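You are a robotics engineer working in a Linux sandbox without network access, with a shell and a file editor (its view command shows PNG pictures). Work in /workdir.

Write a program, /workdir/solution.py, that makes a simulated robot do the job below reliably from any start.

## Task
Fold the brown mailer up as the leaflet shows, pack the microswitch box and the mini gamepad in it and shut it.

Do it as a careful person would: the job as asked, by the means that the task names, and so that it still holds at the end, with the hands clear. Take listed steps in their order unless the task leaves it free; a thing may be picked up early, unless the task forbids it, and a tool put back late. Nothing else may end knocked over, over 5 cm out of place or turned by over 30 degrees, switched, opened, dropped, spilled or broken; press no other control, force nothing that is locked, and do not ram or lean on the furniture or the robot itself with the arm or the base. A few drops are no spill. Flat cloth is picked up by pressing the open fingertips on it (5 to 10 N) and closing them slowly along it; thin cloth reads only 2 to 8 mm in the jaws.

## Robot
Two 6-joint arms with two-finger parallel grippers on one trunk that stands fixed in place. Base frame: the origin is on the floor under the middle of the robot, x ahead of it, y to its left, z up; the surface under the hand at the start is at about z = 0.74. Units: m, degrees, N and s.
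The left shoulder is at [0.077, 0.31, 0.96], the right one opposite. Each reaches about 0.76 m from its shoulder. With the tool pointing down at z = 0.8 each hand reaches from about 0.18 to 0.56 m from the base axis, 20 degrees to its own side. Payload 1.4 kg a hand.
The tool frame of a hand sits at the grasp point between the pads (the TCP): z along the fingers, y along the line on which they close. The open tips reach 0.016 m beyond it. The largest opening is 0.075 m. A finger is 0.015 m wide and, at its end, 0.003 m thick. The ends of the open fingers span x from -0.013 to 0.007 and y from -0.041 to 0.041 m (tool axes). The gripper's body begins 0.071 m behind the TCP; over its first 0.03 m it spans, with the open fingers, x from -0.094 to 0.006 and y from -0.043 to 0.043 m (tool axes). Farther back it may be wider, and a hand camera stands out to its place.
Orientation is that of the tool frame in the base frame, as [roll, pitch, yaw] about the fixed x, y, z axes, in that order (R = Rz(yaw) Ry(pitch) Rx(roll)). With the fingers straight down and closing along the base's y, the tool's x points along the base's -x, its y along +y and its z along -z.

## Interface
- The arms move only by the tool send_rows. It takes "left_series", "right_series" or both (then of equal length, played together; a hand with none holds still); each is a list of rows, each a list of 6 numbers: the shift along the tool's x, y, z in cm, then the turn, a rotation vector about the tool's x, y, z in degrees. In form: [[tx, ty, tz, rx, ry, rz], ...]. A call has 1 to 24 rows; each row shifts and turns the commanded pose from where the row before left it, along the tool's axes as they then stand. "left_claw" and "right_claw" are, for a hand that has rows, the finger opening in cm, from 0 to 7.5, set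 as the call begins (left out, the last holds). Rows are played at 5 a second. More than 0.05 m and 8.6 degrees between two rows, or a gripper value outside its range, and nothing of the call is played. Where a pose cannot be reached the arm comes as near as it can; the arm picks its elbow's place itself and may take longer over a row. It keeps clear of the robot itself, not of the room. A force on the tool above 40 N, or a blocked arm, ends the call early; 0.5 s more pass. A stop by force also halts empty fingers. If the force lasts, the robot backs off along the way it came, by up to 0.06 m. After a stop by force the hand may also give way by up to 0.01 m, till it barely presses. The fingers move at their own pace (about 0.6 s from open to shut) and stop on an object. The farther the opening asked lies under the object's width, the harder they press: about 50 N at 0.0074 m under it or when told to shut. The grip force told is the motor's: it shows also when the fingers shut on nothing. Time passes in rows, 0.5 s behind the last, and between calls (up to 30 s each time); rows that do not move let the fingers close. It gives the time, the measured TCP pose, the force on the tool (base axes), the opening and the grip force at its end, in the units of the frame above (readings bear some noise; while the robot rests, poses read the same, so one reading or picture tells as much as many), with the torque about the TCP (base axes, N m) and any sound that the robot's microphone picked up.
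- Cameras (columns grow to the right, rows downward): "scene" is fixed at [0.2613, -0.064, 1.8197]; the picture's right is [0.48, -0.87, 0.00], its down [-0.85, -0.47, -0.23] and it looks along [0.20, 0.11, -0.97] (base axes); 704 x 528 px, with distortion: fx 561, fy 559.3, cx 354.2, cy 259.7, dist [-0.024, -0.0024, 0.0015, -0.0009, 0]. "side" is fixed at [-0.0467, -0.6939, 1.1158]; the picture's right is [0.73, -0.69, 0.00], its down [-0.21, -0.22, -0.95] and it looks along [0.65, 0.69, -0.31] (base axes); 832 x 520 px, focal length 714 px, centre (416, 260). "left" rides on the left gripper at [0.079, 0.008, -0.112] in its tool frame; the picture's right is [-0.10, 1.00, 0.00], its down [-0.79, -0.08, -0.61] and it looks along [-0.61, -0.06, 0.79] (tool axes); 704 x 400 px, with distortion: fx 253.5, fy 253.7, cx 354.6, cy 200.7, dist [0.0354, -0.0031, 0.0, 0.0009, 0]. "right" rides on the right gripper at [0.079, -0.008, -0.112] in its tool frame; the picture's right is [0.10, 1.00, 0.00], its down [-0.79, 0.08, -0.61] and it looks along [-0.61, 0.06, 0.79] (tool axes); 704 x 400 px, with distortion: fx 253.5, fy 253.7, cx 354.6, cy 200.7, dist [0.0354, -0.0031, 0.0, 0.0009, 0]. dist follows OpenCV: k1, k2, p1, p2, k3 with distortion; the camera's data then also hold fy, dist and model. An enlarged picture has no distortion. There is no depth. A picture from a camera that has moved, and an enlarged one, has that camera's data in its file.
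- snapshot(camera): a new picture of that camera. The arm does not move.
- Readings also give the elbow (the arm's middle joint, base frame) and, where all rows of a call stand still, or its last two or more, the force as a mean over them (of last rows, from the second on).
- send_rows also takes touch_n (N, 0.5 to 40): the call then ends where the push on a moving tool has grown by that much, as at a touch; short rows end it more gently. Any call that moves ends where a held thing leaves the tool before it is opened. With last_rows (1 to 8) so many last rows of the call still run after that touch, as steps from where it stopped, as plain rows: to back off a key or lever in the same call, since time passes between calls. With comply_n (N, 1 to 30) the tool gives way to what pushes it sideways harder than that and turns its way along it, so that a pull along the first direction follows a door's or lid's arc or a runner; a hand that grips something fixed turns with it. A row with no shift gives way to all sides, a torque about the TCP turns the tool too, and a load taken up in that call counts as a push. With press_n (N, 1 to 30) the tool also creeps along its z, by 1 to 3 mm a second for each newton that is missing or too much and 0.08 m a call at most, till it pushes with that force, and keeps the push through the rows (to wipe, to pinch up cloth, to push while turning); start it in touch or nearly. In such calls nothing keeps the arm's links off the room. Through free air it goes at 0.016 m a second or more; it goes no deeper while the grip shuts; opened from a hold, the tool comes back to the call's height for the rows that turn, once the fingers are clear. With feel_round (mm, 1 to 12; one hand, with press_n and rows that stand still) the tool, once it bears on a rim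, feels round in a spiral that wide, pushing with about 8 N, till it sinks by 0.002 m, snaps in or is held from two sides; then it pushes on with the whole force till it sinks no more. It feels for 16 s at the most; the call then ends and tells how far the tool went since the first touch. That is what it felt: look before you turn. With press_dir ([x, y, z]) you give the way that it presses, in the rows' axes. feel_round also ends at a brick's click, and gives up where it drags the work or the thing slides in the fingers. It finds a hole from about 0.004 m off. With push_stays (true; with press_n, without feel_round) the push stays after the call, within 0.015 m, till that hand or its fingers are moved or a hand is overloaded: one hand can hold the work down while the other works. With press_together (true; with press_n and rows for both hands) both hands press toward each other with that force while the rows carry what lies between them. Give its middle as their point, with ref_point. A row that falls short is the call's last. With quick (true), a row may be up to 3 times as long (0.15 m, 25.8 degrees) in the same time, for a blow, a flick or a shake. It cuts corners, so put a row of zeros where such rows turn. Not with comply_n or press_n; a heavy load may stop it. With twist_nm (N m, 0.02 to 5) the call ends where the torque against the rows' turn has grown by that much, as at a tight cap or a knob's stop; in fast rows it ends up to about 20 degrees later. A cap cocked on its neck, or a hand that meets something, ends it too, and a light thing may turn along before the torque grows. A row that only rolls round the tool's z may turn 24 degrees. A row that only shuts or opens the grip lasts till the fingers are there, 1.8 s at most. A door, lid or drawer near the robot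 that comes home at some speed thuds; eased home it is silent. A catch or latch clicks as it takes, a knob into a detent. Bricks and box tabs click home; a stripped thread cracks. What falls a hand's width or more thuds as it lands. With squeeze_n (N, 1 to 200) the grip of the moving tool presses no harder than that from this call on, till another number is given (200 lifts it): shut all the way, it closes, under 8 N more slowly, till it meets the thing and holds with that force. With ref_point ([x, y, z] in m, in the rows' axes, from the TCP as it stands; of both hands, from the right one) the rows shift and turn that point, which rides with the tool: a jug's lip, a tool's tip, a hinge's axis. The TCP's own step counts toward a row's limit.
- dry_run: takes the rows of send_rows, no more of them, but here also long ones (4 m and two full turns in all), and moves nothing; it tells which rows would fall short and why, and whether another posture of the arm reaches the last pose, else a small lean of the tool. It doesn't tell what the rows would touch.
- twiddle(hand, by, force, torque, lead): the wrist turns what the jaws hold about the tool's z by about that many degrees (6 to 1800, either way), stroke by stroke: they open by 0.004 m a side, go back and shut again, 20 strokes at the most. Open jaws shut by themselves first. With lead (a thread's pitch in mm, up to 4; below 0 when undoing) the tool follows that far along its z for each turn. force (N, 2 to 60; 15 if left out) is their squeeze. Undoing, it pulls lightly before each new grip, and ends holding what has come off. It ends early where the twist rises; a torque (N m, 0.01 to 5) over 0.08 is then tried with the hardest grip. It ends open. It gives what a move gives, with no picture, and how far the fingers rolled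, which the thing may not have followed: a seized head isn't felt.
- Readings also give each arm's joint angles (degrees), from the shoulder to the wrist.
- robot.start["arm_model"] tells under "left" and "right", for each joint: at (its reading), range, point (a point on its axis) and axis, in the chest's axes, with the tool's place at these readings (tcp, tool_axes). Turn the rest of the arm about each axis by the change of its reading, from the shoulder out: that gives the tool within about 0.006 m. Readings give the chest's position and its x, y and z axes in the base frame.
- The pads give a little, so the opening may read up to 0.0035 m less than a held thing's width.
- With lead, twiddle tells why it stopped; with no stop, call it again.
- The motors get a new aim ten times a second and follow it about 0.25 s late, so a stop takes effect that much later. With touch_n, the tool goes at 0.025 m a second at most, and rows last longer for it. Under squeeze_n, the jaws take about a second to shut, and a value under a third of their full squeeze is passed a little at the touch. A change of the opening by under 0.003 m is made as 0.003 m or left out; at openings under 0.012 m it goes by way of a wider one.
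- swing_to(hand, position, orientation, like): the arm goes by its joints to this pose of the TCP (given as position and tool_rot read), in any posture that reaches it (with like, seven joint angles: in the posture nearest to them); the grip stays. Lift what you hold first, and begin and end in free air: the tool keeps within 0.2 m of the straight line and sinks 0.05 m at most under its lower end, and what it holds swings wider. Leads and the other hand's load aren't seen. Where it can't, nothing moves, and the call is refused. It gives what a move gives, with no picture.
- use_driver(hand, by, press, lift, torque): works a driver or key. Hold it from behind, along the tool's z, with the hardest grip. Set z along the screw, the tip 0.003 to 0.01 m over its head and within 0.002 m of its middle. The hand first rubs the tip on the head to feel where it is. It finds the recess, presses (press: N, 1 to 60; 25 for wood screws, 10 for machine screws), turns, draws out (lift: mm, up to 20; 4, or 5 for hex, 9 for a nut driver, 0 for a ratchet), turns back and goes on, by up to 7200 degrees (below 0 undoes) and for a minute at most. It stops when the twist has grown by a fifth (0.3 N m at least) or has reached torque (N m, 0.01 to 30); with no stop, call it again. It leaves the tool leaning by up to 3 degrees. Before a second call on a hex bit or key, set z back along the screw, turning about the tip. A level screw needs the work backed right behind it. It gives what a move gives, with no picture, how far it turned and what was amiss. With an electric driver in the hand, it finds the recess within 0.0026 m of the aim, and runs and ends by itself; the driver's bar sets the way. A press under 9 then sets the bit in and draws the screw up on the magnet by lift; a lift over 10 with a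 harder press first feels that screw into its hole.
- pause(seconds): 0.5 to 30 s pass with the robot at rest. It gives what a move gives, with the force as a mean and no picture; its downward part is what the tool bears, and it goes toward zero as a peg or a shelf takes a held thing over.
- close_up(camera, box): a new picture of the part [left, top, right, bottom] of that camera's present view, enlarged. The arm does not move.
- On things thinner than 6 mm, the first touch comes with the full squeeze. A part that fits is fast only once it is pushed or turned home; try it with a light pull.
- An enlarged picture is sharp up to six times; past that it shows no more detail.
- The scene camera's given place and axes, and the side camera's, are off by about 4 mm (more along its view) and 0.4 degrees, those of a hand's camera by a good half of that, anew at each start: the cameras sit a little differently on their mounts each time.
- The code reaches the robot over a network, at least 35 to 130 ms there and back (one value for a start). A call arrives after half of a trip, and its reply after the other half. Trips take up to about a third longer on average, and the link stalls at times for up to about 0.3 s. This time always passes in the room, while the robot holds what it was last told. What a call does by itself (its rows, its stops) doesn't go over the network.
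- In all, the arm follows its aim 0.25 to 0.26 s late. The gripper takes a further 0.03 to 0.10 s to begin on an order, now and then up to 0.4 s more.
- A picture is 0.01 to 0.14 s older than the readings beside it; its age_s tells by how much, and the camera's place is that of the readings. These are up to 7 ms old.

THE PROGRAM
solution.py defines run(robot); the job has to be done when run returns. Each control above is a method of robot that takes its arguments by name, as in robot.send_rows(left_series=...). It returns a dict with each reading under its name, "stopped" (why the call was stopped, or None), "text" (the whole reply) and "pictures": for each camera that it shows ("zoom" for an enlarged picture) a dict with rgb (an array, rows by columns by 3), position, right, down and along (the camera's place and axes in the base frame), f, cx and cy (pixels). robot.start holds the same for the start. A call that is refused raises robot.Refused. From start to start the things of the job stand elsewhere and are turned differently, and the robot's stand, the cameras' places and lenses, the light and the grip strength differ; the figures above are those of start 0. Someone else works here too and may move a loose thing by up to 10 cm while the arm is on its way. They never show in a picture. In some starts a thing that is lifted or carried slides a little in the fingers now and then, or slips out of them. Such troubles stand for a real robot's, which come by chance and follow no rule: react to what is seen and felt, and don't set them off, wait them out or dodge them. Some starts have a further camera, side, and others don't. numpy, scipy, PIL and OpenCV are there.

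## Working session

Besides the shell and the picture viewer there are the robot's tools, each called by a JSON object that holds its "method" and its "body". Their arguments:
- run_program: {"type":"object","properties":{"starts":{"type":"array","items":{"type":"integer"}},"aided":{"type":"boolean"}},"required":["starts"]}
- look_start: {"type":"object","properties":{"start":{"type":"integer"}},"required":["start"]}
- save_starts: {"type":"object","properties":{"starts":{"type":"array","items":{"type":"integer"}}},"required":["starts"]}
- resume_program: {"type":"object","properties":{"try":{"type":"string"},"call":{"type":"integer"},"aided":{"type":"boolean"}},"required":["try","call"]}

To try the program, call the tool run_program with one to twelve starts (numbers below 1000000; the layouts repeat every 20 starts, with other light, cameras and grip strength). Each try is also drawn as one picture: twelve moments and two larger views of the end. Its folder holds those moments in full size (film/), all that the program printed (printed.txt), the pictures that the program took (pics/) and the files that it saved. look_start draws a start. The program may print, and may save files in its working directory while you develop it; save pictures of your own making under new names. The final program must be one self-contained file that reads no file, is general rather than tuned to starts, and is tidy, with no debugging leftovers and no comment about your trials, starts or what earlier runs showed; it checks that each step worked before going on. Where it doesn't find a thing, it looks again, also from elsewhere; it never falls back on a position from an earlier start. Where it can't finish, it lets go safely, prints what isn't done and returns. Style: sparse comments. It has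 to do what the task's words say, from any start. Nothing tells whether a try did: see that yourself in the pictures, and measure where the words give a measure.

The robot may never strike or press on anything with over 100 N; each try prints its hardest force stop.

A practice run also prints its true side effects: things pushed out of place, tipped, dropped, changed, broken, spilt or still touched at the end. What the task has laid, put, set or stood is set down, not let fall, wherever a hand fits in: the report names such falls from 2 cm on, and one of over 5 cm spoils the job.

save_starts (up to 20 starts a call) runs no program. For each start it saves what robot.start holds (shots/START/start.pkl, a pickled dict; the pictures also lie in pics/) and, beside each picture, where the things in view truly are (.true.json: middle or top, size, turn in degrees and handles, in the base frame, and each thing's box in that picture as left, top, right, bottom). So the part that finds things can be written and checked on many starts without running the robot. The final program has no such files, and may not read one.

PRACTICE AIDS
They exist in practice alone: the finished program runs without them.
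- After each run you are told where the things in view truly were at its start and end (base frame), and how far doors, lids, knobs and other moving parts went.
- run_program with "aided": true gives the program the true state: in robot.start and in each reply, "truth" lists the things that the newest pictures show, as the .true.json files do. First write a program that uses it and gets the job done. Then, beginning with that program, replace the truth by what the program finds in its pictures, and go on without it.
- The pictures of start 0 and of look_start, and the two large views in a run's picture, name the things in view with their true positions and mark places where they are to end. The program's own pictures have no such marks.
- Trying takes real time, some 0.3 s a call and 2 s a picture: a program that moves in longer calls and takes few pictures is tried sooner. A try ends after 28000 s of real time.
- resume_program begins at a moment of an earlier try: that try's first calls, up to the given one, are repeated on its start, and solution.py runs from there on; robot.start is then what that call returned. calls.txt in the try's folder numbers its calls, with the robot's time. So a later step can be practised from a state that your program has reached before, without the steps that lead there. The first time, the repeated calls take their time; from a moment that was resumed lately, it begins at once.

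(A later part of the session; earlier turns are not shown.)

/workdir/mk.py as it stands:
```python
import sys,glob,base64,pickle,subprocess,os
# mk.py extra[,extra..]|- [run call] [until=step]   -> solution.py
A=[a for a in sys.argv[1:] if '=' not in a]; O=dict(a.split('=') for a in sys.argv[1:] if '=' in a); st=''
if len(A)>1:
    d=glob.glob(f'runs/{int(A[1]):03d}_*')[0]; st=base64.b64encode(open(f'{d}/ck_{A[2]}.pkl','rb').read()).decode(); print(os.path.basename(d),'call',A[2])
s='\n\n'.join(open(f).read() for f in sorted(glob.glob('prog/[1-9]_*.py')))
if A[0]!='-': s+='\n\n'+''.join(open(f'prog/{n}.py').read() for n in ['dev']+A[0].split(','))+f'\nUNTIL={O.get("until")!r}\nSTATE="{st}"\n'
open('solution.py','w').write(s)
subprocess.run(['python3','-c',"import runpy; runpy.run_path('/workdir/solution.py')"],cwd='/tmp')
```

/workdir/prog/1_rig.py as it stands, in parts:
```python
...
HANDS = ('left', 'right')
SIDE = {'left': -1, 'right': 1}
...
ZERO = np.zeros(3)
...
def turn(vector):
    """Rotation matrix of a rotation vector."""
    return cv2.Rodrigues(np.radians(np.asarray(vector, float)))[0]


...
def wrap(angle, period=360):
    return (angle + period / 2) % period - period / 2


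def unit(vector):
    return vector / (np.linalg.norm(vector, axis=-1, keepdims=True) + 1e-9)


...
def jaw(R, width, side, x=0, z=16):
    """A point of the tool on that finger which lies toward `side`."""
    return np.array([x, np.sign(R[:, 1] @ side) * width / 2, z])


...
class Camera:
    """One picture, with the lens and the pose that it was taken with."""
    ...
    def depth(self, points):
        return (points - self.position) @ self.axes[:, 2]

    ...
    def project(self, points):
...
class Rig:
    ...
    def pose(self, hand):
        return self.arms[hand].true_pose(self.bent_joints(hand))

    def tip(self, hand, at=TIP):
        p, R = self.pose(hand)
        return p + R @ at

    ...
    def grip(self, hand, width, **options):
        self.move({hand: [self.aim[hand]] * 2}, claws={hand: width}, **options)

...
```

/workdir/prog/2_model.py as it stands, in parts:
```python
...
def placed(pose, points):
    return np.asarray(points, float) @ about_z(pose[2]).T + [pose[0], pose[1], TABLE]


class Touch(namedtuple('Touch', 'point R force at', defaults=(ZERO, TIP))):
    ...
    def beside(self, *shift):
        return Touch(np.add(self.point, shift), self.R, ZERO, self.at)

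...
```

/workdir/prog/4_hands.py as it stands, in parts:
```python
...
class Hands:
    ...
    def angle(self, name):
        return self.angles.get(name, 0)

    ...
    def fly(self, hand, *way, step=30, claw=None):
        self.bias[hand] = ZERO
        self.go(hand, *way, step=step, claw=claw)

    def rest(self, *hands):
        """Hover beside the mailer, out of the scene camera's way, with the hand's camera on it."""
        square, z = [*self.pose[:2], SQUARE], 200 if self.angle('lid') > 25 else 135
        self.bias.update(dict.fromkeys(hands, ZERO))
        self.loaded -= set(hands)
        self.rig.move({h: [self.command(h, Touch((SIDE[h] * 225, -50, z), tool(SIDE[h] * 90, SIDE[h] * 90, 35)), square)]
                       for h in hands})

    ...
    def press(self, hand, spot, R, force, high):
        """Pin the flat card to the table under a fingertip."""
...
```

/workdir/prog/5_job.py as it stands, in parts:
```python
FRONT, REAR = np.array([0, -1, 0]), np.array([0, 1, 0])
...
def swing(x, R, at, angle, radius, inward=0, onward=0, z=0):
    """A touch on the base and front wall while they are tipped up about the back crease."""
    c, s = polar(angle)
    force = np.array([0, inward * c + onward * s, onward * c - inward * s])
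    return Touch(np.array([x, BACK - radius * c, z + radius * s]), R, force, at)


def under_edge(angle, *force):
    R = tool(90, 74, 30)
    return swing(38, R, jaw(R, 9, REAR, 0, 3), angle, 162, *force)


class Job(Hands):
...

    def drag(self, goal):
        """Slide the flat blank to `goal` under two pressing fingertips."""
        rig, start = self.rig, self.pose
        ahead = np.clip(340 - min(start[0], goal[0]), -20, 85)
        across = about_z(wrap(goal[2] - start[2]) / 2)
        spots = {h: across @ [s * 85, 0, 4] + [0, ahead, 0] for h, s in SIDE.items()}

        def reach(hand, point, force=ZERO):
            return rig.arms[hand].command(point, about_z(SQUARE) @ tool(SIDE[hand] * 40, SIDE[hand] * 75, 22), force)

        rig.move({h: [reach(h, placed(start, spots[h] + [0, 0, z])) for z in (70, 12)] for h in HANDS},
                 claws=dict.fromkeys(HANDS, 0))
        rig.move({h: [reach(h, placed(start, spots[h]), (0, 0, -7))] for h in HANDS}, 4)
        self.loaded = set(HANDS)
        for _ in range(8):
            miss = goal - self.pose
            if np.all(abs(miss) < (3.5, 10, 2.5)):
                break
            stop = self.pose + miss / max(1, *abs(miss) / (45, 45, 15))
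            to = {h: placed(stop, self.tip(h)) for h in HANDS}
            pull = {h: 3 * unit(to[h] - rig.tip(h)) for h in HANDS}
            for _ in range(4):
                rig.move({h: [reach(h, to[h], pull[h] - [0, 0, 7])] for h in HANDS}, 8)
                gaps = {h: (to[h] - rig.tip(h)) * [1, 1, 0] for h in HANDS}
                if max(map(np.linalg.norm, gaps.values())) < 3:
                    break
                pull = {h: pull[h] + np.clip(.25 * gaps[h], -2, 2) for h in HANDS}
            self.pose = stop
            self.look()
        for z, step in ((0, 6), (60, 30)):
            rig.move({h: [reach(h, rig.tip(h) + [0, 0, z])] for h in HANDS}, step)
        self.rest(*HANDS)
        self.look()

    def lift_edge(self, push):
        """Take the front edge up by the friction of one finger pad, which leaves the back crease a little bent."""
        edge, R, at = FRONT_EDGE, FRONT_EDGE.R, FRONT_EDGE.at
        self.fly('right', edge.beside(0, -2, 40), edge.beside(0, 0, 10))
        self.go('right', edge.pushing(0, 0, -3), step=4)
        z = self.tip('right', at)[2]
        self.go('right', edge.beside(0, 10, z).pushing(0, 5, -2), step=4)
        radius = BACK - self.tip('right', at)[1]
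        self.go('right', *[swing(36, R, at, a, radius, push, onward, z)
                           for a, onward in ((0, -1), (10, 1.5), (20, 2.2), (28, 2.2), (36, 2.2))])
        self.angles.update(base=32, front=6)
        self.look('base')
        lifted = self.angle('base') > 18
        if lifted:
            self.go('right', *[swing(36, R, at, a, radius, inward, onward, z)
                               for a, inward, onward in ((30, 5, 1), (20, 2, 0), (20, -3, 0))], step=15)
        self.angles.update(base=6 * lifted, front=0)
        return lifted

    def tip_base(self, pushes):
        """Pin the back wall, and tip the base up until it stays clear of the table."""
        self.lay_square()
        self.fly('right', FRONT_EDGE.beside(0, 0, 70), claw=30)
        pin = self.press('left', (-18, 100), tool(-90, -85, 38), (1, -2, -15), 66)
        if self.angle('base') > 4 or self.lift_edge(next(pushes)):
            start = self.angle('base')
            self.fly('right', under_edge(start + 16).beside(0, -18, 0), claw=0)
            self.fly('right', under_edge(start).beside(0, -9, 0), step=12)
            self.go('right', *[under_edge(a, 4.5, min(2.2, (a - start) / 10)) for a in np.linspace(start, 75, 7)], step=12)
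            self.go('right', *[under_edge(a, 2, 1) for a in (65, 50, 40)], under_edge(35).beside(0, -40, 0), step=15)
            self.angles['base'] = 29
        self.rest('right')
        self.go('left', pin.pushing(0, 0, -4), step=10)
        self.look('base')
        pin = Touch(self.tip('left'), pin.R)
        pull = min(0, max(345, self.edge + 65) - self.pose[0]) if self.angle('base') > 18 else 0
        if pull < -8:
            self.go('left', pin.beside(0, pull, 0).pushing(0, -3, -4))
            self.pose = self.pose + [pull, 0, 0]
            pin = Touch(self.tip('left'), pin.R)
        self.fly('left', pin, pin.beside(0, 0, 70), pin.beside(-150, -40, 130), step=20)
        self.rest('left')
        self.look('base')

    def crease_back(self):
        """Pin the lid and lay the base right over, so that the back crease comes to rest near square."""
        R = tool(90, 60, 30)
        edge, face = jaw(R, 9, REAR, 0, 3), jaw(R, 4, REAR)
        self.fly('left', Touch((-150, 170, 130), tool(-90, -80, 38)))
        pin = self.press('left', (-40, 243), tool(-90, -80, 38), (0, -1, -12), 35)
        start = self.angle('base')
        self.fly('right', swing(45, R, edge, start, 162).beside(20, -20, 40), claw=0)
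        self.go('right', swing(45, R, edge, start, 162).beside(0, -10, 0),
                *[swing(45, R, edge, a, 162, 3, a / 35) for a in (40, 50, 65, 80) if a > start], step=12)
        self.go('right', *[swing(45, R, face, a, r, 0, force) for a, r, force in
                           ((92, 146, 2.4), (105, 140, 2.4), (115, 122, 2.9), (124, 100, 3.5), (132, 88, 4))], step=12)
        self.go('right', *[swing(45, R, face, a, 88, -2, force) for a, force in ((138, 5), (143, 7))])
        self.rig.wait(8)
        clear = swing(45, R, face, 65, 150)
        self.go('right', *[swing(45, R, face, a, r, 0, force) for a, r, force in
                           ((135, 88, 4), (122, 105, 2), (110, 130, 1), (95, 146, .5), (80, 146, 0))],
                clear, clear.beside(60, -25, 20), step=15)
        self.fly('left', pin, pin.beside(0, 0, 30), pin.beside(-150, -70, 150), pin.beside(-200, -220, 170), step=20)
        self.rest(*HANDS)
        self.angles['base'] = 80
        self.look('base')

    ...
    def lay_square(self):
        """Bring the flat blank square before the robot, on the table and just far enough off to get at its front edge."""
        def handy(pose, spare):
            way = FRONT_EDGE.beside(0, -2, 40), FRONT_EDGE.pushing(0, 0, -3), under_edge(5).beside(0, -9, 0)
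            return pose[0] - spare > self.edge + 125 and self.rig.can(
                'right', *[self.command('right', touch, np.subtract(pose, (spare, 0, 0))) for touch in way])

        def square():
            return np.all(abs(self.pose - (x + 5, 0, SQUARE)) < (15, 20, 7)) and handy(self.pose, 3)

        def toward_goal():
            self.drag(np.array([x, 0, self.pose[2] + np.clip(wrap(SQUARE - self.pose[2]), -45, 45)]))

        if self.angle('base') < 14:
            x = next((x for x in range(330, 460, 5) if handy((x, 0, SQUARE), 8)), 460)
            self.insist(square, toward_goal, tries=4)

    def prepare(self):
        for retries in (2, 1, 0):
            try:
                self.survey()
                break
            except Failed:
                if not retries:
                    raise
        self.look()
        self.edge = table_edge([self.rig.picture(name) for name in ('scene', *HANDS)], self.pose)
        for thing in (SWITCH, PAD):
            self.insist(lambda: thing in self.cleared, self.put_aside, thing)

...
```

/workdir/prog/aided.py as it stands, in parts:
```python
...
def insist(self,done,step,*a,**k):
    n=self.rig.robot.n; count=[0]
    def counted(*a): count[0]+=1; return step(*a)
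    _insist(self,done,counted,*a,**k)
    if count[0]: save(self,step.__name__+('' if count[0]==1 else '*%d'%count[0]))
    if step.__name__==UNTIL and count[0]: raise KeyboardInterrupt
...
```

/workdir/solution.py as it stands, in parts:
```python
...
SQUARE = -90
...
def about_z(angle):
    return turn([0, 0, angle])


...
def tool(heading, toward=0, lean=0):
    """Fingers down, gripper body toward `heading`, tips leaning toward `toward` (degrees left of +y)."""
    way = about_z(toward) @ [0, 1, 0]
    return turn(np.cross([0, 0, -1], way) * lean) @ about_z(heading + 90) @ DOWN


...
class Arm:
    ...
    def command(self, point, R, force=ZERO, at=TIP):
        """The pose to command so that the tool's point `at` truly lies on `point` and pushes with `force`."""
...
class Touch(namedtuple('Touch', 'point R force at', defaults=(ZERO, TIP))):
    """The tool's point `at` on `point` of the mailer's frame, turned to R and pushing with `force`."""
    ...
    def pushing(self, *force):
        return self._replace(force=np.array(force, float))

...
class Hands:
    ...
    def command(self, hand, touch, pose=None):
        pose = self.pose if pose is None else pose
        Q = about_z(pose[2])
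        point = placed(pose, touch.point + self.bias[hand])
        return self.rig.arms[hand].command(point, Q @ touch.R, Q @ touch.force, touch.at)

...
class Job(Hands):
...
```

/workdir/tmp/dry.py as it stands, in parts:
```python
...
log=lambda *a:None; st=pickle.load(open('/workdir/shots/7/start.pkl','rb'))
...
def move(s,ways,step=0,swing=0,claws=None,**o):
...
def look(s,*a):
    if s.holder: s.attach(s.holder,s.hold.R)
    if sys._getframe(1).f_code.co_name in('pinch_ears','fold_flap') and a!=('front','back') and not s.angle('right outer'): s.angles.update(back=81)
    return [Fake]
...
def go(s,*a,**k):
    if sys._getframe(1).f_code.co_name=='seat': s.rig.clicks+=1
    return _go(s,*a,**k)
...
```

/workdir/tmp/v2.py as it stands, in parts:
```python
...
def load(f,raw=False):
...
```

{"method": "run_program", "body": {"starts": [26], "aided": true}}

```text
start 26: the program ran to its end; ended at 34 s after 197 calls; force stops 0; side effects: none; picture: runs/088_start26/film.png
truly, at the start (base frame, m): brown mailer middle [0.374, 0.067, 0.741], turned -66.0 degrees; microswitch box middle [0.353, -0.224, 0.748], turned -14.0 degrees; brown mailer inside top [0.377, 0.068, 0.743], turned -66.0 degrees; mini gamepad middle [0.468, 0.37, 0.748], turned -42.0 degrees; brown mailer right front ear middle [0.346, -0.064, 0.741], turned to -0.0 degrees (shut 90.0, open 0.0); brown mailer front wall middle [0.3, 0.033, 0.741], turned to 0.0 degrees (shut 90.0, open 0.0); brown mailer right outer wall middle [0.423, -0.041, 0.741], turned to -0.0 degrees (shut 90.0, open 0.0); brown mailer left inner wall middle [0.298, 0.233, 0.741], turned to -0.0 degrees (shut 90.0, open 0.0); brown mailer left wall top middle [0.311, 0.204, 0.741], turned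 to -0.0 degrees (shut 90.0, open 0.0); brown mailer right wall top middle [0.436, -0.071, 0.741], turned to -0.0 degrees (shut 90.0, open 0.0); brown mailer left outer wall middle [0.325, 0.174, 0.741], turned to -0.0 degrees (shut 90.0, open 0.0); brown mailer left back ear middle [0.402, 0.197, 0.741], turned to 0.0 degrees (shut 90.0, open 0.0); brown mailer right inner wall middle [0.449, -0.1, 0.741], turned to -0.0 degrees (shut 90.0, open 0.0); brown mailer left front ear middle [0.257, 0.131, 0.741], turned to -0.0 degrees (shut 90.0, open 0.0); brown mailer right back ear middle [0.491, 0.002, 0.741], turned to 0.0 degrees (shut 90.0, open 0.0); brown mailer left lid wing middle [0.479, 0.223, 0.741], turned to 0.0 degrees (shut 90.0, open 0.0)
truly, at the end (base frame, m): brown mailer middle [0.374, 0.067, 0.741], turned -66.0 degrees; microswitch box middle [0.353, -0.224, 0.748], turned -14.0 degrees; brown mailer inside top [0.377, 0.068, 0.743], turned -66.0 degrees; mini gamepad middle [0.468, 0.37, 0.748], turned -42.0 degrees; brown mailer right front ear middle [0.346, -0.064, 0.741], turned to -0.0 degrees (shut 90.0, open 0.0); brown mailer right inner wall middle [0.449, -0.1, 0.741], turned to -0.0 degrees (shut 90.0, open 0.0); brown mailer right wall top middle [0.436, -0.071, 0.741], turned to -0.0 degrees (shut 90.0, open 0.0); brown mailer right outer wall middle [0.423, -0.041, 0.741], turned to -0.0 degrees (shut 90.0, open 0.0); brown mailer front wall middle [0.3, 0.033, 0.741], turned to 0.0 degrees (shut 90.0, open 0.0); brown mailer left inner wall middle [0.298, 0.233, 0.741], turned to -0.0 degrees (shut 90.0, open 0.0); brown mailer right back ear middle [0.491, 0.002, 0.741], turned to 0.0 degrees (shut 90.0, open 0.0); brown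 mailer left wall top middle [0.311, 0.204, 0.741], turned to -0.0 degrees (shut 90.0, open 0.0); brown mailer left outer wall middle [0.325, 0.174, 0.741], turned to -0.0 degrees (shut 90.0, open 0.0); brown mailer left back ear middle [0.402, 0.197, 0.741], turned to 0.0 degrees (shut 90.0, open 0.0); brown mailer left lid wing middle [0.479, 0.223, 0.741], turned to 0.0 degrees (shut 90.0, open 0.0); brown mailer back wall middle [0.448, 0.1, 0.741], turned to -0.0 degrees (shut 90.0, open 0.0)
truly, parts that move: brown mailer right front ear turns from 90 (shut) to 0 (open) degrees: -0 at the start, -0 to -0 on the way, -0 at the end; brown mailer front wall turns from 90 (shut) to 0 (open) degrees: 0 at the start, 0 to 0 on the way, 0 at the end; brown mailer right outer wall turns from 90 (shut) to 0 (open) degrees: -0 at the start, -0 to -0 on the way, -0 at the end; brown mailer left inner wall turns from 90 (shut) to 0 (open) degrees: -0 at the start, -0 to -0 on the way, -0 at the end; brown mailer left wall top turns from 90 (shut) to 0 (open) degrees: -0 at the start, -0 to -0 on the way, -0 at the end; brown mailer right wall top turns from 90 (shut) to 0 (open) degrees: -0 at the start, -0 to -0 on the way, -0 at the end; brown mailer left outer wall turns from 90 (shut) to 0 (open) degrees: -0 at the start, -0 to -0 on the way, -0 at the end; brown mailer left back ear turns from 90 (shut) to 0 (open) degrees: 0 at the start, 0 to 0 on the way, 0 at the end
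```

```bash
cd /workdir && for d in runs/088_*; do cut -c1-260 $d/log.txt; done
```

```text
calib 11 11 [373.6  60.2 -66.7] [0.5 0.9 2.1 1.6 2.4 1.4 2.4 1.4 1.8 1.1 1.8]
== 19 SURVEY t17  |374 67 -66
edge None 
== 20 REST t22 
vertical z 5 [332, 332, 330, 328]
vertical z 60 [308, 306, 304, 302]
vertical z 120 [252, 252, 252, 284]
heading 60 322
heading 75 324
heading 105 352
closed 90 0 10 348
closed 90 45 14 348
closed 90 74 30 340
closed 90 90 30 326
closed 75 0 10 340
closed 75 30 16 344
closed 60 0 10 350
closed 60 30 20 370
open 30 90 0 10 328
open 30 90 45 14 328
open 30 90 60 25 328
open 60 90 0 10 324
open 60 90 45 14 324
open 60 90 60 25 328
== 197 PROBE t33 
end  |374 67 -66
```

View /workdir/tmp/a.png

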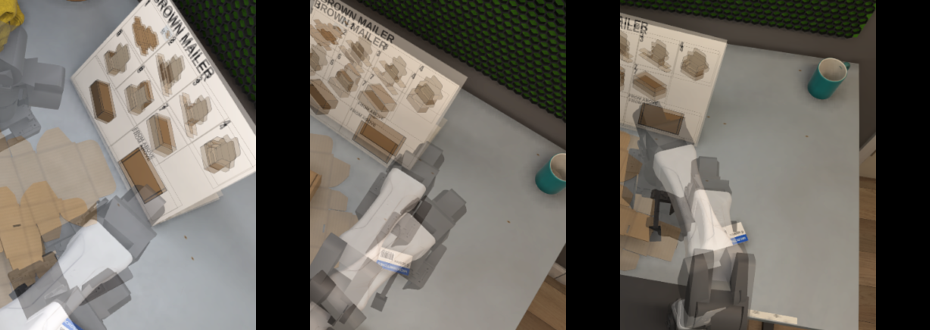

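```bash
cd /workdir && for s in 22 24; do awk '/toward_goal t/,/tip_base t/' runs/087_start$s/log.txt | cut -c1-120; done; cat > tmp/r1.py <<'E'
import pickle,os
os.chdir('/tmp'); exec(open('/workdir/solution.py').read())
st=pickle.load(open('/workdir/shots/7/start.pkl','rb'))
class F: start=st
job=Job(F)
E
cat > tmp/r2.py <<'E'
exec(open('/workdir/tmp/r1.py').read())
for spot,R in (((-40,243),(-90,-80,38)),((-40,243),(-70,-80,38)),((-40,243),(-70,-65,38)),((-40,243),(-55,-65,38)),((-40,232),(-70,-70,38))):
    print(spot,R)
    for x in (335,350,365,380):
        print('  ',x,[round(min(job.command('left',Touch((*spot,z),tool(*R)).pushing(0,0,f),(x,0,yaw)).margin for z,f in ((39,0),(4,-12)))) for yaw in (-110,-100,-90,-80,-70)])
E
python3 tmp/r2.py
```

```text
== 102 toward_goal t88 
  tip_base r(36 -118 70)e(0 2 1)F(-8 3 0)w30 
  press l(-18 100 12)e(0 0 -6)F(0 1 -2)w0 
  press l(-18 100 4)e(4 5 -3)F(1 4 -9)w0 
  press l(-22 95 7)e(-4 0 -1)F(0 3 -15)w0 
  lift_edge r(36 -118 10)e(1 2 1)F(1 0 -4)w30 
  lift_edge r(36 -118 0)e(-1 2 0)F(-2 0 -3)w30 
  lift_edge r(36 -108 0)e(-2 2 0)F(-5 8 -1)w30 
  lift_edge r(36 -79 95)e(-3 3 4)F(-2 7 0)w31 base=31 front=7
  see 113 lift_edge (367 3 -92) base=32 q0.20 e(0 0 0) base/31
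  lift_edge r(36 -100 55)e(-3 13 1)F(-6 2 0)w30 base=7 front=1
  tip_base r(38 -117 61)e(0 0 1)F(4 -2 1)w0 
  tip_base r(38 -119 17)e(1 -1 -1)F(0 -1 -2)w0 
  tip_base r(38 10 156)e(-3 -3 4)F(-4 9 1)w0 base=74 front=4 |374 3 -92
  tip_base r(38 -121 93)e(0 1 -1)F(2 -1 5)w0 base=32 front=1
  tip_base l(-22 95 7)e(0 0 -1)F(2 6 -4)w0 
  see 123 tip_base (367 3 -92) base=32 q0.27 e(0 1 0) base/31
  tip_base l(-21 73 8)e(-1 -1 0)F(2 2 -6)w0 base=29 |351 17 -99
  tip_base l(-171 56 139)e(-1 -1 2)F(-2 3 0)w0 
  see 129 tip_base (346 16 -99) base=30 q0.28 e(1 1 0) base/29
== 129 tip_base t135 
== 82 toward_goal t70  |371 -2 -89
  tip_base r(36 -118 70)e(1 1 3)F(-8 3 0)w30 
  press l(-18 100 12)e(1 -1 -3)F(1 0 -2)w0 
  press l(-18 100 4)e(3 2 -4)F(0 -1 -9)w0 
  press l(-21 98 8)e(-3 -1 0)F(1 -2 -16)w0 
  lift_edge r(36 -118 10)e(1 1 -1)F(-1 1 -1)w30 
  lift_edge r(36 -118 0)e(-1 3 -1)F(-1 0 -5)w30 
  lift_edge r(36 -108 1)e(-2 3 0)F(-2 7 -3)w30 
  lift_edge r(36 -80 96)e(-6 2 5)F(-5 10 0)w30 base=31 front=7 |374 -3 -88
  see 93 lift_edge (368 -4 -88) base=32 q0.17 e(0 0 0) base/32
  lift_edge r(36 -101 56)e(-5 14 1)F(4 -2 3)w30 base=8 front=1
  tip_base r(38 -117 61)e(0 1 2)F(-1 4 0)w0 
  tip_base r(38 -119 17)e(0 -2 0)F(0 1 -4)w0 
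  tip_base r(38 10 156)e(-2 -5 5)F(2 1 -1)w0 base=76 front=4
  tip_base r(38 -121 93)e(-1 1 3)F(2 -2 1)w0 base=32 front=1
  tip_base l(-21 98 8)e(1 0 0)F(3 8 -4)w0 
  see 103 tip_base (368 -4 -88) base=32 q0.26 e(0 0 0) base/32
  tip_base l(-22 74 8)e(0 -3 -2)F(-1 -5 -3)w0 base=30 |349 10 -95
  tip_base l(-171 60 139)e(0 -1 2)F(-2 -3 1)w0 
  see 109 tip_base (345 9 -95) base=30 q0.29 e(1 0 0) base/30
== 109 tip_base t118 
(-40, 243) (-90, -80, 38)
   335 [-39, -5, 46, 56, 62]
   350 [-52, -22, 40, 52, 61]
   365 [-65, -35, 20, 49, 58]
   380 [-79, -49, -81, 44, 55]
(-40, 243) (-70, -80, 38)
   335 [-53, -22, 41, 53, 61]
   350 [-66, -36, 21, 49, 59]
   365 [-79, -49, -15, 45, 56]
   380 [-93, -63, -29, 36, 52]
(-40, 243) (-70, -65, 38)
   335 [-14, 42, 51, 59, 66]
   350 [-27, 27, 47, 56, 63]
   365 [-40, -10, 43, 53, 61]
   380 [-53, -25, 33, 49, 58]
(-40, 243) (-55, -65, 38)
   335 [-23, 34, 49, 58, 65]
   350 [-36, -5, 45, 55, 62]
   365 [-49, -21, 39, 51, 59]
   380 [-62, -34, 17, 47, 56]
(-40, 232) (-70, -70, 38)
   335 [-16, 41, 52, 59, 66]
   350 [-29, 25, 48, 56, 64]
   365 [-42, -12, 43, 53, 61]
   380 [-55, -27, 33, 49, 58]
```

```bash
cd /workdir && cat > tmp/r2.py <<'E'
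exec(open('/workdir/tmp/r1.py').read())
rig=job.rig
for R in ((40,75,22),(60,60,22),(50,45,22)):
  print(R)
  for y in (-200,-85,0,60):
    print('  y',y,[round(rig.arms['right'].command(np.array([x,y,744.]),about_z(SQUARE)@tool(*R),np.array([4,0,-7.])).margin) for x in range(300,640,30)])
E
python3 tmp/r2.py; sed -n 1028,1033p runs/087_start22/solution.py; grep -B3 -A8 "drag" runs/087_start22/log.txt | sed -n 7,16p | cut -c1-120
```

```text
(40, 75, 22)
  y -200 [35, 42, 50, 58, 67, 65, 60, 54, 47, 37, -16, -44]
  y -85 [44, 51, 59, 67, 69, 65, 59, 52, 44, -3, -33, -61]
  y 0 [58, 65, 72, 69, 65, 59, 53, 45, -7, -34, -60, -86]
  y 60 [71, 71, 68, 64, 58, 52, 42, -9, -35, -59, -84, -110]
(60, 60, 22)
  y -200 [27, 34, 42, 49, 57, 66, 69, 64, 59, 52, 42, -11]
  y -85 [40, 46, 53, 60, 67, 72, 67, 62, 55, 47, -4, -33]
  y 0 [55, 61, 67, 74, 70, 66, 60, 54, 42, -11, -37, -63]
  y 60 [69, 74, 71, 67, 62, 57, 51, 35, -17, -41, -65, -89]
(50, 45, 22)
  y -200 [25, 32, 39, 46, 54, 62, 71, 70, 65, 58, 51, 26]
  y -85 [39, 45, 51, 58, 65, 73, 70, 65, 59, 51, 30, -24]
  y 0 [55, 60, 66, 73, 71, 66, 61, 55, 47, -2, -30, -56]
  y 60 [69, 73, 71, 67, 63, 58, 52, 39, -12, -36, -59, -83]
            stop = self.pose + miss / max(1, *abs(miss) / (45, 45, 15))
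            to = {h: placed(stop, self.tip(h)) for h in HANDS}
            pull = {h: 3 * unit(to[h] - rig.tip(h)) for h in HANDS}
            for _ in range(4):
                rig.move({h: [reach(h, to[h], pull[h] - [0, 0, 7])] for h in HANDS}, 8)
                gaps = {h: (to[h] - rig.tip(h)) * [1, 1, 0] for h in HANDS}
  see 82 drag (365 3 -92) q0.11 e(0 1 0) 
MISHAP the right hand cannot reach its place [('counted', 1728), ('toward_goal', 1547), ('drag', 1032)]
  back_off r(58 186 45)e(1 0 4)F(4 -8 0)w12  |371 3 -92
  back_off r(108 186 70)e(0 -1 3)F(1 -4 1)w12 
  back_off l(-138 82 47)e(-1 1 4)F(-2 -3 2)w12 
  back_off l(-188 82 72)e(0 3 6)F(-1 -3 3)w12 
  see 101 insist (366 5 -92) q0.29 e(0 1 0) 
== 102 toward_goal t88 
  tip_base r(36 -118 70)e(0 2 1)F(-8 3 0)w30 
  press l(-18 100 12)e(0 0 -6)F(0 1 -2)w0 
```

```bash
cd /workdir && python3 - <<'E'
s=open('prog/5_job.py').read()
old=s[s.index("    def drag(self, goal):"):s.index("    def lift_edge")]
new='''    def drag(self, goal):
        """Slide the blank toward `goal` under two fingertips, which trail their wrists so as not to jam."""
        rig = self.rig
        goal = np.array([*goal[:2], self.pose[2] + np.clip(wrap(goal[2] - self.pose[2]), -45, 45)])
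        ahead = max(375, self.edge + 100) - (self.pose[0] + goal[0]) / 2
        row = 80 if self.angle('base') > 3 else np.clip(80 * round(ahead / 80), -80, 80)
        spots = {h: np.array([s * 108, row, 4]) for h, s in SIDE.items()}
        ways = {h: unit(placed(goal, spot) - placed(self.pose, spot)) for h, spot in spots.items()}

        def reach(hand, point, force=ZERO):
            R = turn(np.cross(ways[hand], [0, 0, -13])) @ about_z(SQUARE) @ tool(SIDE[hand] * 40, SIDE[hand] * 90, 12)
            return rig.arms[hand].command(point, R, force)

        rig.move({h: [reach(h, placed(self.pose, spots[h] + [0, 0, z])) for z in (100, 12)] for h in HANDS},
                 claws=dict.fromkeys(HANDS, 0))
        rig.move({h: [reach(h, placed(self.pose, spots[h]), (0, 0, -7))] for h in HANDS}, 4)
        self.loaded = set(HANDS)
        for _ in range(6):
            miss = goal - self.pose
            stop = self.pose + miss / max(1, *abs(miss) / (45, 45, 15))
            to = {h: placed(stop, self.tip(h)) for h in HANDS}
            log('   slip',*[self.tip(h)-spots[h] for h in HANDS])
            if (np.all(abs(miss) < (3, 8, 2.5)) or max((to[h] - rig.tip(h)) @ ways[h] for h in HANDS) < 2
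                    or max(abs(self.tip(h) - spots[h]).max() for h in HANDS) > 20):
                break
            pull = {h: 3 * unit(to[h] - rig.tip(h)) for h in HANDS}
            for _ in range(4):
                rig.move({h: [reach(h, to[h], pull[h] - [0, 0, 7])] for h in HANDS}, 8)
                gaps = {h: (to[h] - rig.tip(h)) * [1, 1, 0] for h in HANDS}
                log('   tips',*gaps.values(),[rig.last[h+'_ft_force'] for h in HANDS])
                if max(gaps[h] @ ways[h] for h in HANDS) < 2:
                    break
                pull = {h: pull[h] + np.clip(.25 * gaps[h], -2, 2) for h in HANDS}
            self.pose = stop
            self.look()
        for z, step in ((0, 6), (90, 30)):
            rig.move({h: [reach(h, rig.tip(h) + [0, 0, z])] for h in HANDS}, step)
        self.rest(*HANDS)
        self.look()

'''
s=s.replace(old,new)
s=s.replace("R = tool(90, 74, 30)\n    return swing(38","R = tool(90, 79, 30)\n    return swing(38")
s=s.replace("under_edge(start).beside(0, -9, 0)","under_edge(start).beside(0, -8, 0)")
old=s[s.index("        self.go('left', pin.pushing(0, 0, -4), step=10)"):s.index("    def crease_back")]
new='''        self.fly('left', pin, pin.beside(0, 0, 70), pin.beside(-150, -40, 130), step=20)
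        self.rest('left')
        self.look('base')

'''
s=s.replace(old,new)
s=s.replace('''        R = tool(90, 60, 30)
        edge, face = jaw(R, 9, REAR, 0, 3), jaw(R, 4, REAR)
        self.fly('left', Touch((-150, 170, 130), tool(-90, -80, 38)))
        pin = self.press('left', (-40, 243), tool(-90, -80, 38), (0, -1, -12), 35)
''','''        R, pin = tool(90, 60, 30), Touch((-40, 243, 4), tool(-90, -80, 38))
        edge, face = jaw(R, 9, REAR, 0, 3), jaw(R, 4, REAR)
        self.insist(lambda: self.command('left', pin.beside(0, 8, 35).pushing(0, -1, -12)).margin > 20,
                    self.drag, (max(340, self.edge + 62), 0, SQUARE + 7), hinges=('base',), tries=4)
        self.fly('left', pin.beside(-110, -73, 126))
        pin = self.press('left', pin.point[:2], pin.R, (0, -1, -12), 35)
''')
old=s[s.index("        def toward_goal():"):s.index("    def prepare")]
new='''        if self.angle('base') < 14:
            self.rig.grip('right', 30)
            x = next((x for x in range(326, 460, 3) if handy((x, 0, SQUARE), 6)), 460)
            self.insist(square, self.drag, (x, 0, SQUARE), tries=6)

'''
s=s.replace(old,new)
s=s.replace("under_edge(5).beside(0, -9, 0)","under_edge(6).beside(0, -8, 0)")
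s=s.replace("< (15, 20, 7)) and handy(self.pose, 3)","< (15, 20, 6)) and handy(self.pose, 2)")
open('prog/5_job.py','w').write(s)
E
python3 mk.py aided until=crease_back && for e in 120 300; do python3 tmp/dry.py edge=$e to=raise_walls 2>&1 | cut -c1-120 | tail -12; done; awk '/RAISE_WALLS/,/ROLL_SIDES/' runs/087_start26/log.txt | grep -E "see|VIS|==|seat|>>" | cut -c1-130
```

```text
tip_base:1074/lift_edge:1058 CMD arms fore-j5 13
tip_base:1074/lift_edge:1064 CMD arms fore-j5 19
tip_base:1082 l p0 finger-back 0
crease_back:1106 l p0 finger-tuck -0
tip_base:1073/press:864 CMD arms fore-j5 26
tip_base:1074/lift_edge:1056 CMD arms fore-j5 24
tip_base:1074/lift_edge:1058 CMD arms fore-j5 13
tip_base:1074/lift_edge:1058 CMD arms j4-body 24
tip_base:1074/lift_edge:1064 CMD arms fore-j5 17
tip_base:1082 l p0 finger-back 0
crease_back:1106 l p0 finger-tuck -0
== 146 RAISE_WALLS t194 
  see 157 fold_flap (420 -2 -91) back=62 RBE=88 q0.25 e(0 -1 0) back/62 RBE/88
== 157 fold_back_ear t215 
  see 168 fold_flap (420 -2 -91) back=62 RFE=85 q0.27 e(0 -1 0) back/62 RFE/86
== 168 fold_front_ear t229 
  see 178 hold_front (420 -1 -90) back=62 q0.23 e(-1 0 0) back/62
== 178 hold_front t243 
  see 189 fold_flap (420 -1 -90) back=63 LBE=87 q0.24 e(-1 0 0) back/63 LBE/88
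== 189 fold_back_ear t263 
  see 200 fold_flap (420 -1 -90) back=63 LFE=86 q0.24 e(-1 0 0) back/63 LFE/87
== 200 fold_front_ear t277 
== 200 FOLD_EARS t277 
  see 209 pinch_ears (420 -1 -90) back=81 q0.15 e(-1 -1 0) back/81
  see 220 pinch_ears (421 -1 -90) back=86 front=86 q0.10 e(-1 0 0) back/86 front/86
== 224 pinch_ears t318 
  see 233 roll (416 12 -89) back=86 RO=56 q0.23 e(-1 0 0) back/86 RO/57
  seat r(75 -7 30)e(-2 6 3)F(0 -1 -1)w30 RI=60
  seat r(85 -7 30)e(-2 5 2)F(1 0 -3)w9 RI=109 RO=90 RT=71
  seat r(87 -12 28)e(3 -2 -1)F(4 -5 -9)w9 RI=106 RT=74
  seat r(84 -10 29)e(2 2 1)F(-4 2 -11)w9 RI=104 RT=77
   >> heard: click
  seat r(82 -12 28)e(0 1 1)F(-8 4 -13)w12 RI=97 RT=83
  seat r(82 -13 27)e(0 1 0)F(-12 6 -15)w13 RI=93 RT=88
  seat r(85 -7 30)e(-2 5 3)F(-1 3 0)w9 RI=98 RT=83
  seat r(85 -7 30)e(-1 4 3)F(0 1 1)w30 
  seat r(180 -19 108)e(-1 3 0)F(3 -2 0)w30 
  see 253 seat (417 12 -89) back=86 RO=90 q0.29 e(0 -2 0) back/86 RO/90
== 253 roll_side t365 
  see 263 hold_front (418 13 -89) back=88 q0.23 e(0 0 0) back/88
== 263 hold_front t381 
  see 272 roll (408 2 -90) LO=51 q0.19 e(-1 0 0) LO/52
  seat l(-75 -7 30)e(-2 3 0)F(-1 0 -4)w30 
  seat l(-85 -7 30)e(0 0 -2)F(-3 0 -3)w9 LI=111 LT=69
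  seat l(-85 -7 32)e(-1 -2 -2)F(-2 0 -13)w9 
  seat l(-83 -5 34)e(0 2 1)F(7 7 -16)w9 LI=108 LT=72
  seat l(-83 -7 32)e(0 0 0)F(8 5 -17)w11 LI=104 LT=77
   >> heard: click
  seat l(-83 -7 33)e(0 0 0)F(12 8 -17)w13 LI=100 LT=80
  seat l(-85 -7 30)e(1 0 0)F(-3 0 -1)w9 LI=104 LT=77
  seat l(-85 -7 30)e(0 1 0)F(1 0 -1)w30 LI=102
  seat l(-180 -19 108)e(3 1 2)F(-5 -6 1)w30 
  see 292 seat (411 2 -91) LO=91 back=89 q0.22 e(0 1 0) LO/90 back/89
== 292 roll_side t426 
== 292 ROLL_SIDES t426 
```

```bash
cd /workdir && awk '/PACK_BOTH/,/CLOSE/' runs/087_start26/log.txt | grep -vE "hold_front [lr]|let_go|  fold_flap|slide|turn_tray [lr]" | cut -c1-140; awk '/FOLD_WINGS/,/CLOSE/' runs/087_start24/log.txt | grep -E "see|VIS|shut" | tail -16 | cut -c1-140
```

```text
== 370 PACK_BOTH t533 
  see 376 hold_front (409 14 -62) q0.24 e(2 0 0) 
== 376 hold_front t543 
  see 381 turn_tray (404 1 -89) q0.26 e(1 -1 -1) 
  see 392 fold_flap (405 3 -89) RW=85 q0.27 e(2 -1 0) RW/84
== 392 fold_wing t568 lid=-1
  see 402 hold_front (406 4 -88) q0.21 e(2 1 1) 
== 402 hold_front t582 
  see 413 fold_flap (406 3 -89) LW=83 q0.21 e(1 0 0) LW/83
== 413 fold_wing t601 
== 413 FOLD_WINGS t601 
  see 420 lower_lid (404 3 -89) lid=-1 q0.36 e(1 -1 0) lid/-1
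  lower_lid r(45 55 230)e(0 1 0)F(-5 10 6)w36 
  lower_lid r(25 54 186)e(-1 4 2)F(1 -2 0)w36 
  lower_lid r(25 -42 145)e(0 -11 -21)F(4 -2 -6)w2 back=91 LT=83 lid=27 RI=96 tuck=22 |399 11 -90
  lower_lid r(25 -44 142)e(1 -14 -25)F(0 -1 -6)w13 
  lower_lid r(25 -49 136)e(1 -15 -32)F(-2 -2 -7)w22 LT=85
  lower_lid r(25 -56 125)e(2 -12 -23)F(-1 -1 -6)w32 LT=95 LW=88 lid=42 RW=88 tuck=12
  lower_lid r(25 -72 80)e(1 3 0)F(1 -1 -4)w32 lid=79
  lower_lid r(25 -44 142)e(-7 9 13)F(-1 1 4)w32 lid=52 tuck=9
  lower_lid r(125 -76 181)e(0 1 -1)F(-1 -1 -4)w32 lid=45
  see 434 lower_lid (397 4 -91) lid=48 tuck=8 q0.40 e(-2 0 -1) lid/45 tuck/9
== 434 lower_lid t630 LI=85
  set_backstop l(0 66 46)e(3 -4 -2)F(-1 -1 -1)w0 
  set_backstop l(0 56 46)e(4 -2 4)F(-1 -12 2)w0 lid=41
  bend_tuck r(2 -47 167)e(-1 3 1)F(-2 4 2)w0 
  bend_tuck r(2 -90 67)e(1 1 -3)F(-2 0 -5)w0 l(0 56 46)e(4 -1 5)F(0 -4 1)w0 lid=82
  bend_tuck r(2 -77 39)e(-9 2 2)F(-2 5 -9)w0 l(0 56 46)e(5 2 7)F(2 6 -2)w0 lid=86 tuck=51 |395 9 -87
  bend_tuck r(2 -67 133)e(-2 2 4)F(-2 4 3)w0 l(0 56 46)e(4 -1 5)F(1 1 0)w0 lid=52 tuck=24
  bend_tuck r(2 -97 141)e(1 -1 1)F(3 -4 3)w0 
  clear_backstop l(-140 71 126)e(2 0 4)F(0 -12 1)w0 
  see 447 leave_tuck (394 2 -88) lid=55 tuck=21 q0.42 e(-2 -1 0) lid/52 tuck/24
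  set_backstop l(0 66 46)e(1 -2 -3)F(3 6 -2)w0 
  set_backstop l(0 56 46)e(3 -2 5)F(-1 -4 1)w0 
  crease_tuck r(0 -96 132)e(-2 2 -1)F(-4 4 0)w0 
  crease_tuck r(0 -81 130)e(-1 5 0)F(-2 6 0)w0 l(0 56 46)e(3 0 6)F(0 -3 1)w0 tuck=26
  crease_tuck r(0 -82 122)e(-5 1 1)F(-6 10 -2)w0 l(0 56 46)e(3 -2 4)F(2 -1 -1)w0 lid=50 tuck=44
  crease_tuck r(0 -80 114)e(-6 -6 1)F(-3 11 -3)w0 l(0 56 46)e(3 -2 4)F(0 -6 1)w0 lid=45 tuck=65 |392 8 -85
  crease_tuck r(0 -77 106)e(-3 -13 -2)F(-1 2 -2)w0 l(0 56 46)e(3 1 4)F(0 -7 0)w0 lid=39 tuck=83
  crease_tuck r(0 -72 99)e(2 -9 -3)F(-1 2 -2)w0 l(0 56 46)e(3 7 4)F(-1 -13 3)w0 lid=36 tuck=97 |384 11 -88
  crease_tuck r(0 -66 93)e(4 -4 -5)F(-1 2 -2)w0 l(0 56 46)e(3 10 2)F(3 1 -1)w0 tuck=103 |381 12 -89
  crease_tuck r(0 -60 88)e(4 -3 -3)F(-2 4 -3)w0 l(0 56 46)e(1 8 0)F(3 2 0)w0 lid=39 tuck=109
  crease_tuck r(0 -53 84)e(2 0 -2)F(1 -1 -3)w0 l(0 56 46)e(-1 4 -1)F(0 -9 1)w0 lid=41 tuck=111 |387 12 -88
  crease_tuck r(0 -45 80)e(2 2 -1)F(1 3 -1)w0 l(0 56 46)e(-2 1 -1)F(-3 -13 2)w0 lid=43 tuck=115
  crease_tuck r(0 -39 77)e(1 2 -4)F(1 -1 -2)w0 l(0 56 46)e(-2 0 0)F(2 4 0)w0 lid=45 tuck=119 |390 11 -87
  crease_tuck r(0 -74 104)e(0 0 1)F(-1 0 -1)w0 l(0 56 46)e(2 -1 4)F(1 7 0)w0 tuck=71 |392 9 -84
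  crease_tuck r(60 -99 124)e(2 0 1)F(3 -3 0)w0 tuck=63
  clear_backstop l(-140 71 126)e(0 1 5)F(0 -6 1)w0 
  see 468 leave_tuck (391 3 -85) lid=45 tuck=64 q0.43 e(-1 0 0) lid/44 tuck/63
  set_backstop l(0 66 46)e(-1 -2 -2)F(-2 -6 0)w0 
  set_backstop l(0 56 46)e(2 -1 4)F(-2 -6 2)w0 
  shut r(0 -49 147)e(-4 4 0)F(-3 3 1)w41 
  shut r(0 -52 130)e(-1 2 -3)F(0 -1 -2)w41 
  shut r(0 -48 120)e(-1 3 1)F(0 0 -2)w41 l(0 56 46)e(3 -1 5)F(3 5 1)w0 tuck=66
  shut r(0 -47 109)e(-1 4 2)F(-5 6 -2)w41 l(0 56 46)e(2 -2 3)F(-1 -4 1)w0 lid=49 tuck=80
  shut r(0 -44 100)e(-3 3 4)F(-2 5 -1)w41 l(0 56 46)e(2 -1 2)F(1 -4 1)w0 lid=52 tuck=96
  shut r(0 -39 92)e(-2 0 1)F(-4 9 0)w41 l(0 56 46)e(3 -1 3)F(2 3 1)w0 tuck=116
  shut r(0 -38 86)e(-2 2 1)F(-1 4 -4)w41 l(0 56 46)e(2 -2 2)F(1 -6 1)w0 lid=55
  shut r(0 -40 81)e(-2 1 0)F(0 3 -3)w41 l(0 56 46)e(2 -2 2)F(0 -6 2)w0 lid=59
  shut r(0 -41 78)e(-2 1 1)F(-1 3 -3)w41 l(0 56 46)e(2 -3 2)F(0 -10 2)w0 lid=62
  shut r(0 -44 73)e(-1 -4 0)F(-2 3 -3)w41 l(0 56 46)e(1 0 2)F(0 -6 2)w0 tuck=126 |389 9 -84
  shut r(0 -46 70)e(-1 -2 1)F(-3 5 -3)w41 l(0 56 46)e(0 0 1)F(1 -5 1)w0 lid=65 tuck=121
  shut r(0 -24 62)e(-2 3 -1)F(-1 3 -14)w41 l(0 62 46)e(3 -1 2)F(-1 1 -1)w0 lid=87 tuck=96 |380 3 -84
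  shut r(140 -34 152)e(0 -1 -2)F(2 -6 0)w40 tuck=93
  clear_backstop l(-140 71 126)e(2 1 6)F(0 0 1)w0 
  see 491 leave_tuck (379 -2 -86) lid=91 tuck=88 q0.43 e(-1 0 -1) lid/87 tuck/93
== 491 tuck_in t717 
== 492 CLOSE t721 
  see 440 leave_tuck (399 -3 -88) lid=56 tuck=21 q0.40 e(0 0 -1) lid/54 tuck/23
  see 461 leave_tuck (401 1 -83) lid=45 tuck=60 q0.40 e(1 0 0) lid/45 tuck/59
  shut r(0 -50 149)e(-3 3 3)F(3 -5 -1)w41 
  shut r(0 -53 132)e(-1 0 0)F(0 0 -1)w41 
  shut r(0 -49 121)e(-1 4 2)F(0 0 -2)w41 l(0 56 46)e(0 0 6)F(-1 -2 1)w0 lid=48 tuck=63
  shut r(0 -48 110)e(-2 5 4)F(2 -1 -2)w41 l(0 56 46)e(0 0 4)F(-1 -4 2)w0 lid=52 tuck=75
  shut r(0 -44 100)e(-3 4 4)F(-5 8 -1)w42 l(0 56 46)e(0 -1 2)F(-1 -2 1)w0 tuck=90
  shut r(0 -39 92)e(-2 0 1)F(-2 7 -1)w42 l(0 56 46)e(1 -1 1)F(-2 -7 3)w0 lid=54 tuck=110
  shut r(0 -38 86)e(-1 -1 -1)F(0 4 -4)w42 l(0 56 46)e(2 -2 1)F(1 -1 1)w0 lid=56 tuck=115
  shut r(0 -40 81)e(-1 -1 0)F(0 3 -3)w42 l(0 56 46)e(0 -3 0)F(-3 -13 3)w0 lid=60
  shut r(0 -41 78)e(-1 -1 1)F(2 0 -2)w42 l(0 56 46)e(1 -3 0)F(-1 -11 2)w0 lid=63
  shut r(0 -44 73)e(0 -3 0)F(-1 2 -2)w41 l(0 56 46)e(1 -2 1)F(0 -6 1)w0 lid=65
  shut r(0 -46 70)e(0 -4 -1)F(-1 2 -5)w41 l(0 56 46)e(2 -2 1)F(-1 -7 0)w0 
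  shut r(0 -24 62)e(-3 -1 2)F(-2 1 -12)w41 l(0 62 46)e(-1 2 0)F(0 2 0)w0 lid=92 RW=89 tuck=88 |399 -2 -83
  shut r(140 -34 152)e(-1 0 4)F(1 2 1)w41 
  see 484 leave_tuck (394 -1 -83) lid=94 tuck=97 q0.39 e(0 0 0) lid/92 tuck/88
```

```bash
cd /workdir && cat > tmp/lk.py <<'E'
# lk.py run_dir:look[:cams] ...  -> crops around the mailer, tmp/a.png
import sys,pickle,cv2,numpy as np,os
exec(open('/workdir/prog/1_rig.py').read()); exec(open('/workdir/prog/2_model.py').read())
rows=[]; S=int(os.environ.get('S',330)); R=float(os.environ.get('R',120))
for a in sys.argv[1:]:
    d,n=a.split(':')[:2]; L=pickle.load(open(f'/workdir/runs/{d}/look_{int(n):03d}.pkl','rb')); row=[]
    for c in L['cams']:
        cam=Camera.__new__(Camera); cam.__dict__.update(c); im=cv2.imdecode(c['rgb'],1)[...,::-1]
        P=placed(L['got'][1],(0,0,float(os.environ.get('Z',35)))); u=cam.project(P); h=R*cam.focal[0]/cam.depth(P); k=S/2/h
        row.append(cv2.warpAffine(np.ascontiguousarray(im),np.array([[k,0,S/2-k*u[0]],[0,k,S/2-k*u[1]]]),(S,S),flags=cv2.INTER_CUBIC))
    rows.append(np.hstack(row))
cv2.imwrite('/workdir/tmp/a.png',np.vstack(rows))
E
S=400 python3 tmp/lk.py 087_start26:491 087_start24:484
```

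```text
(no output)
```

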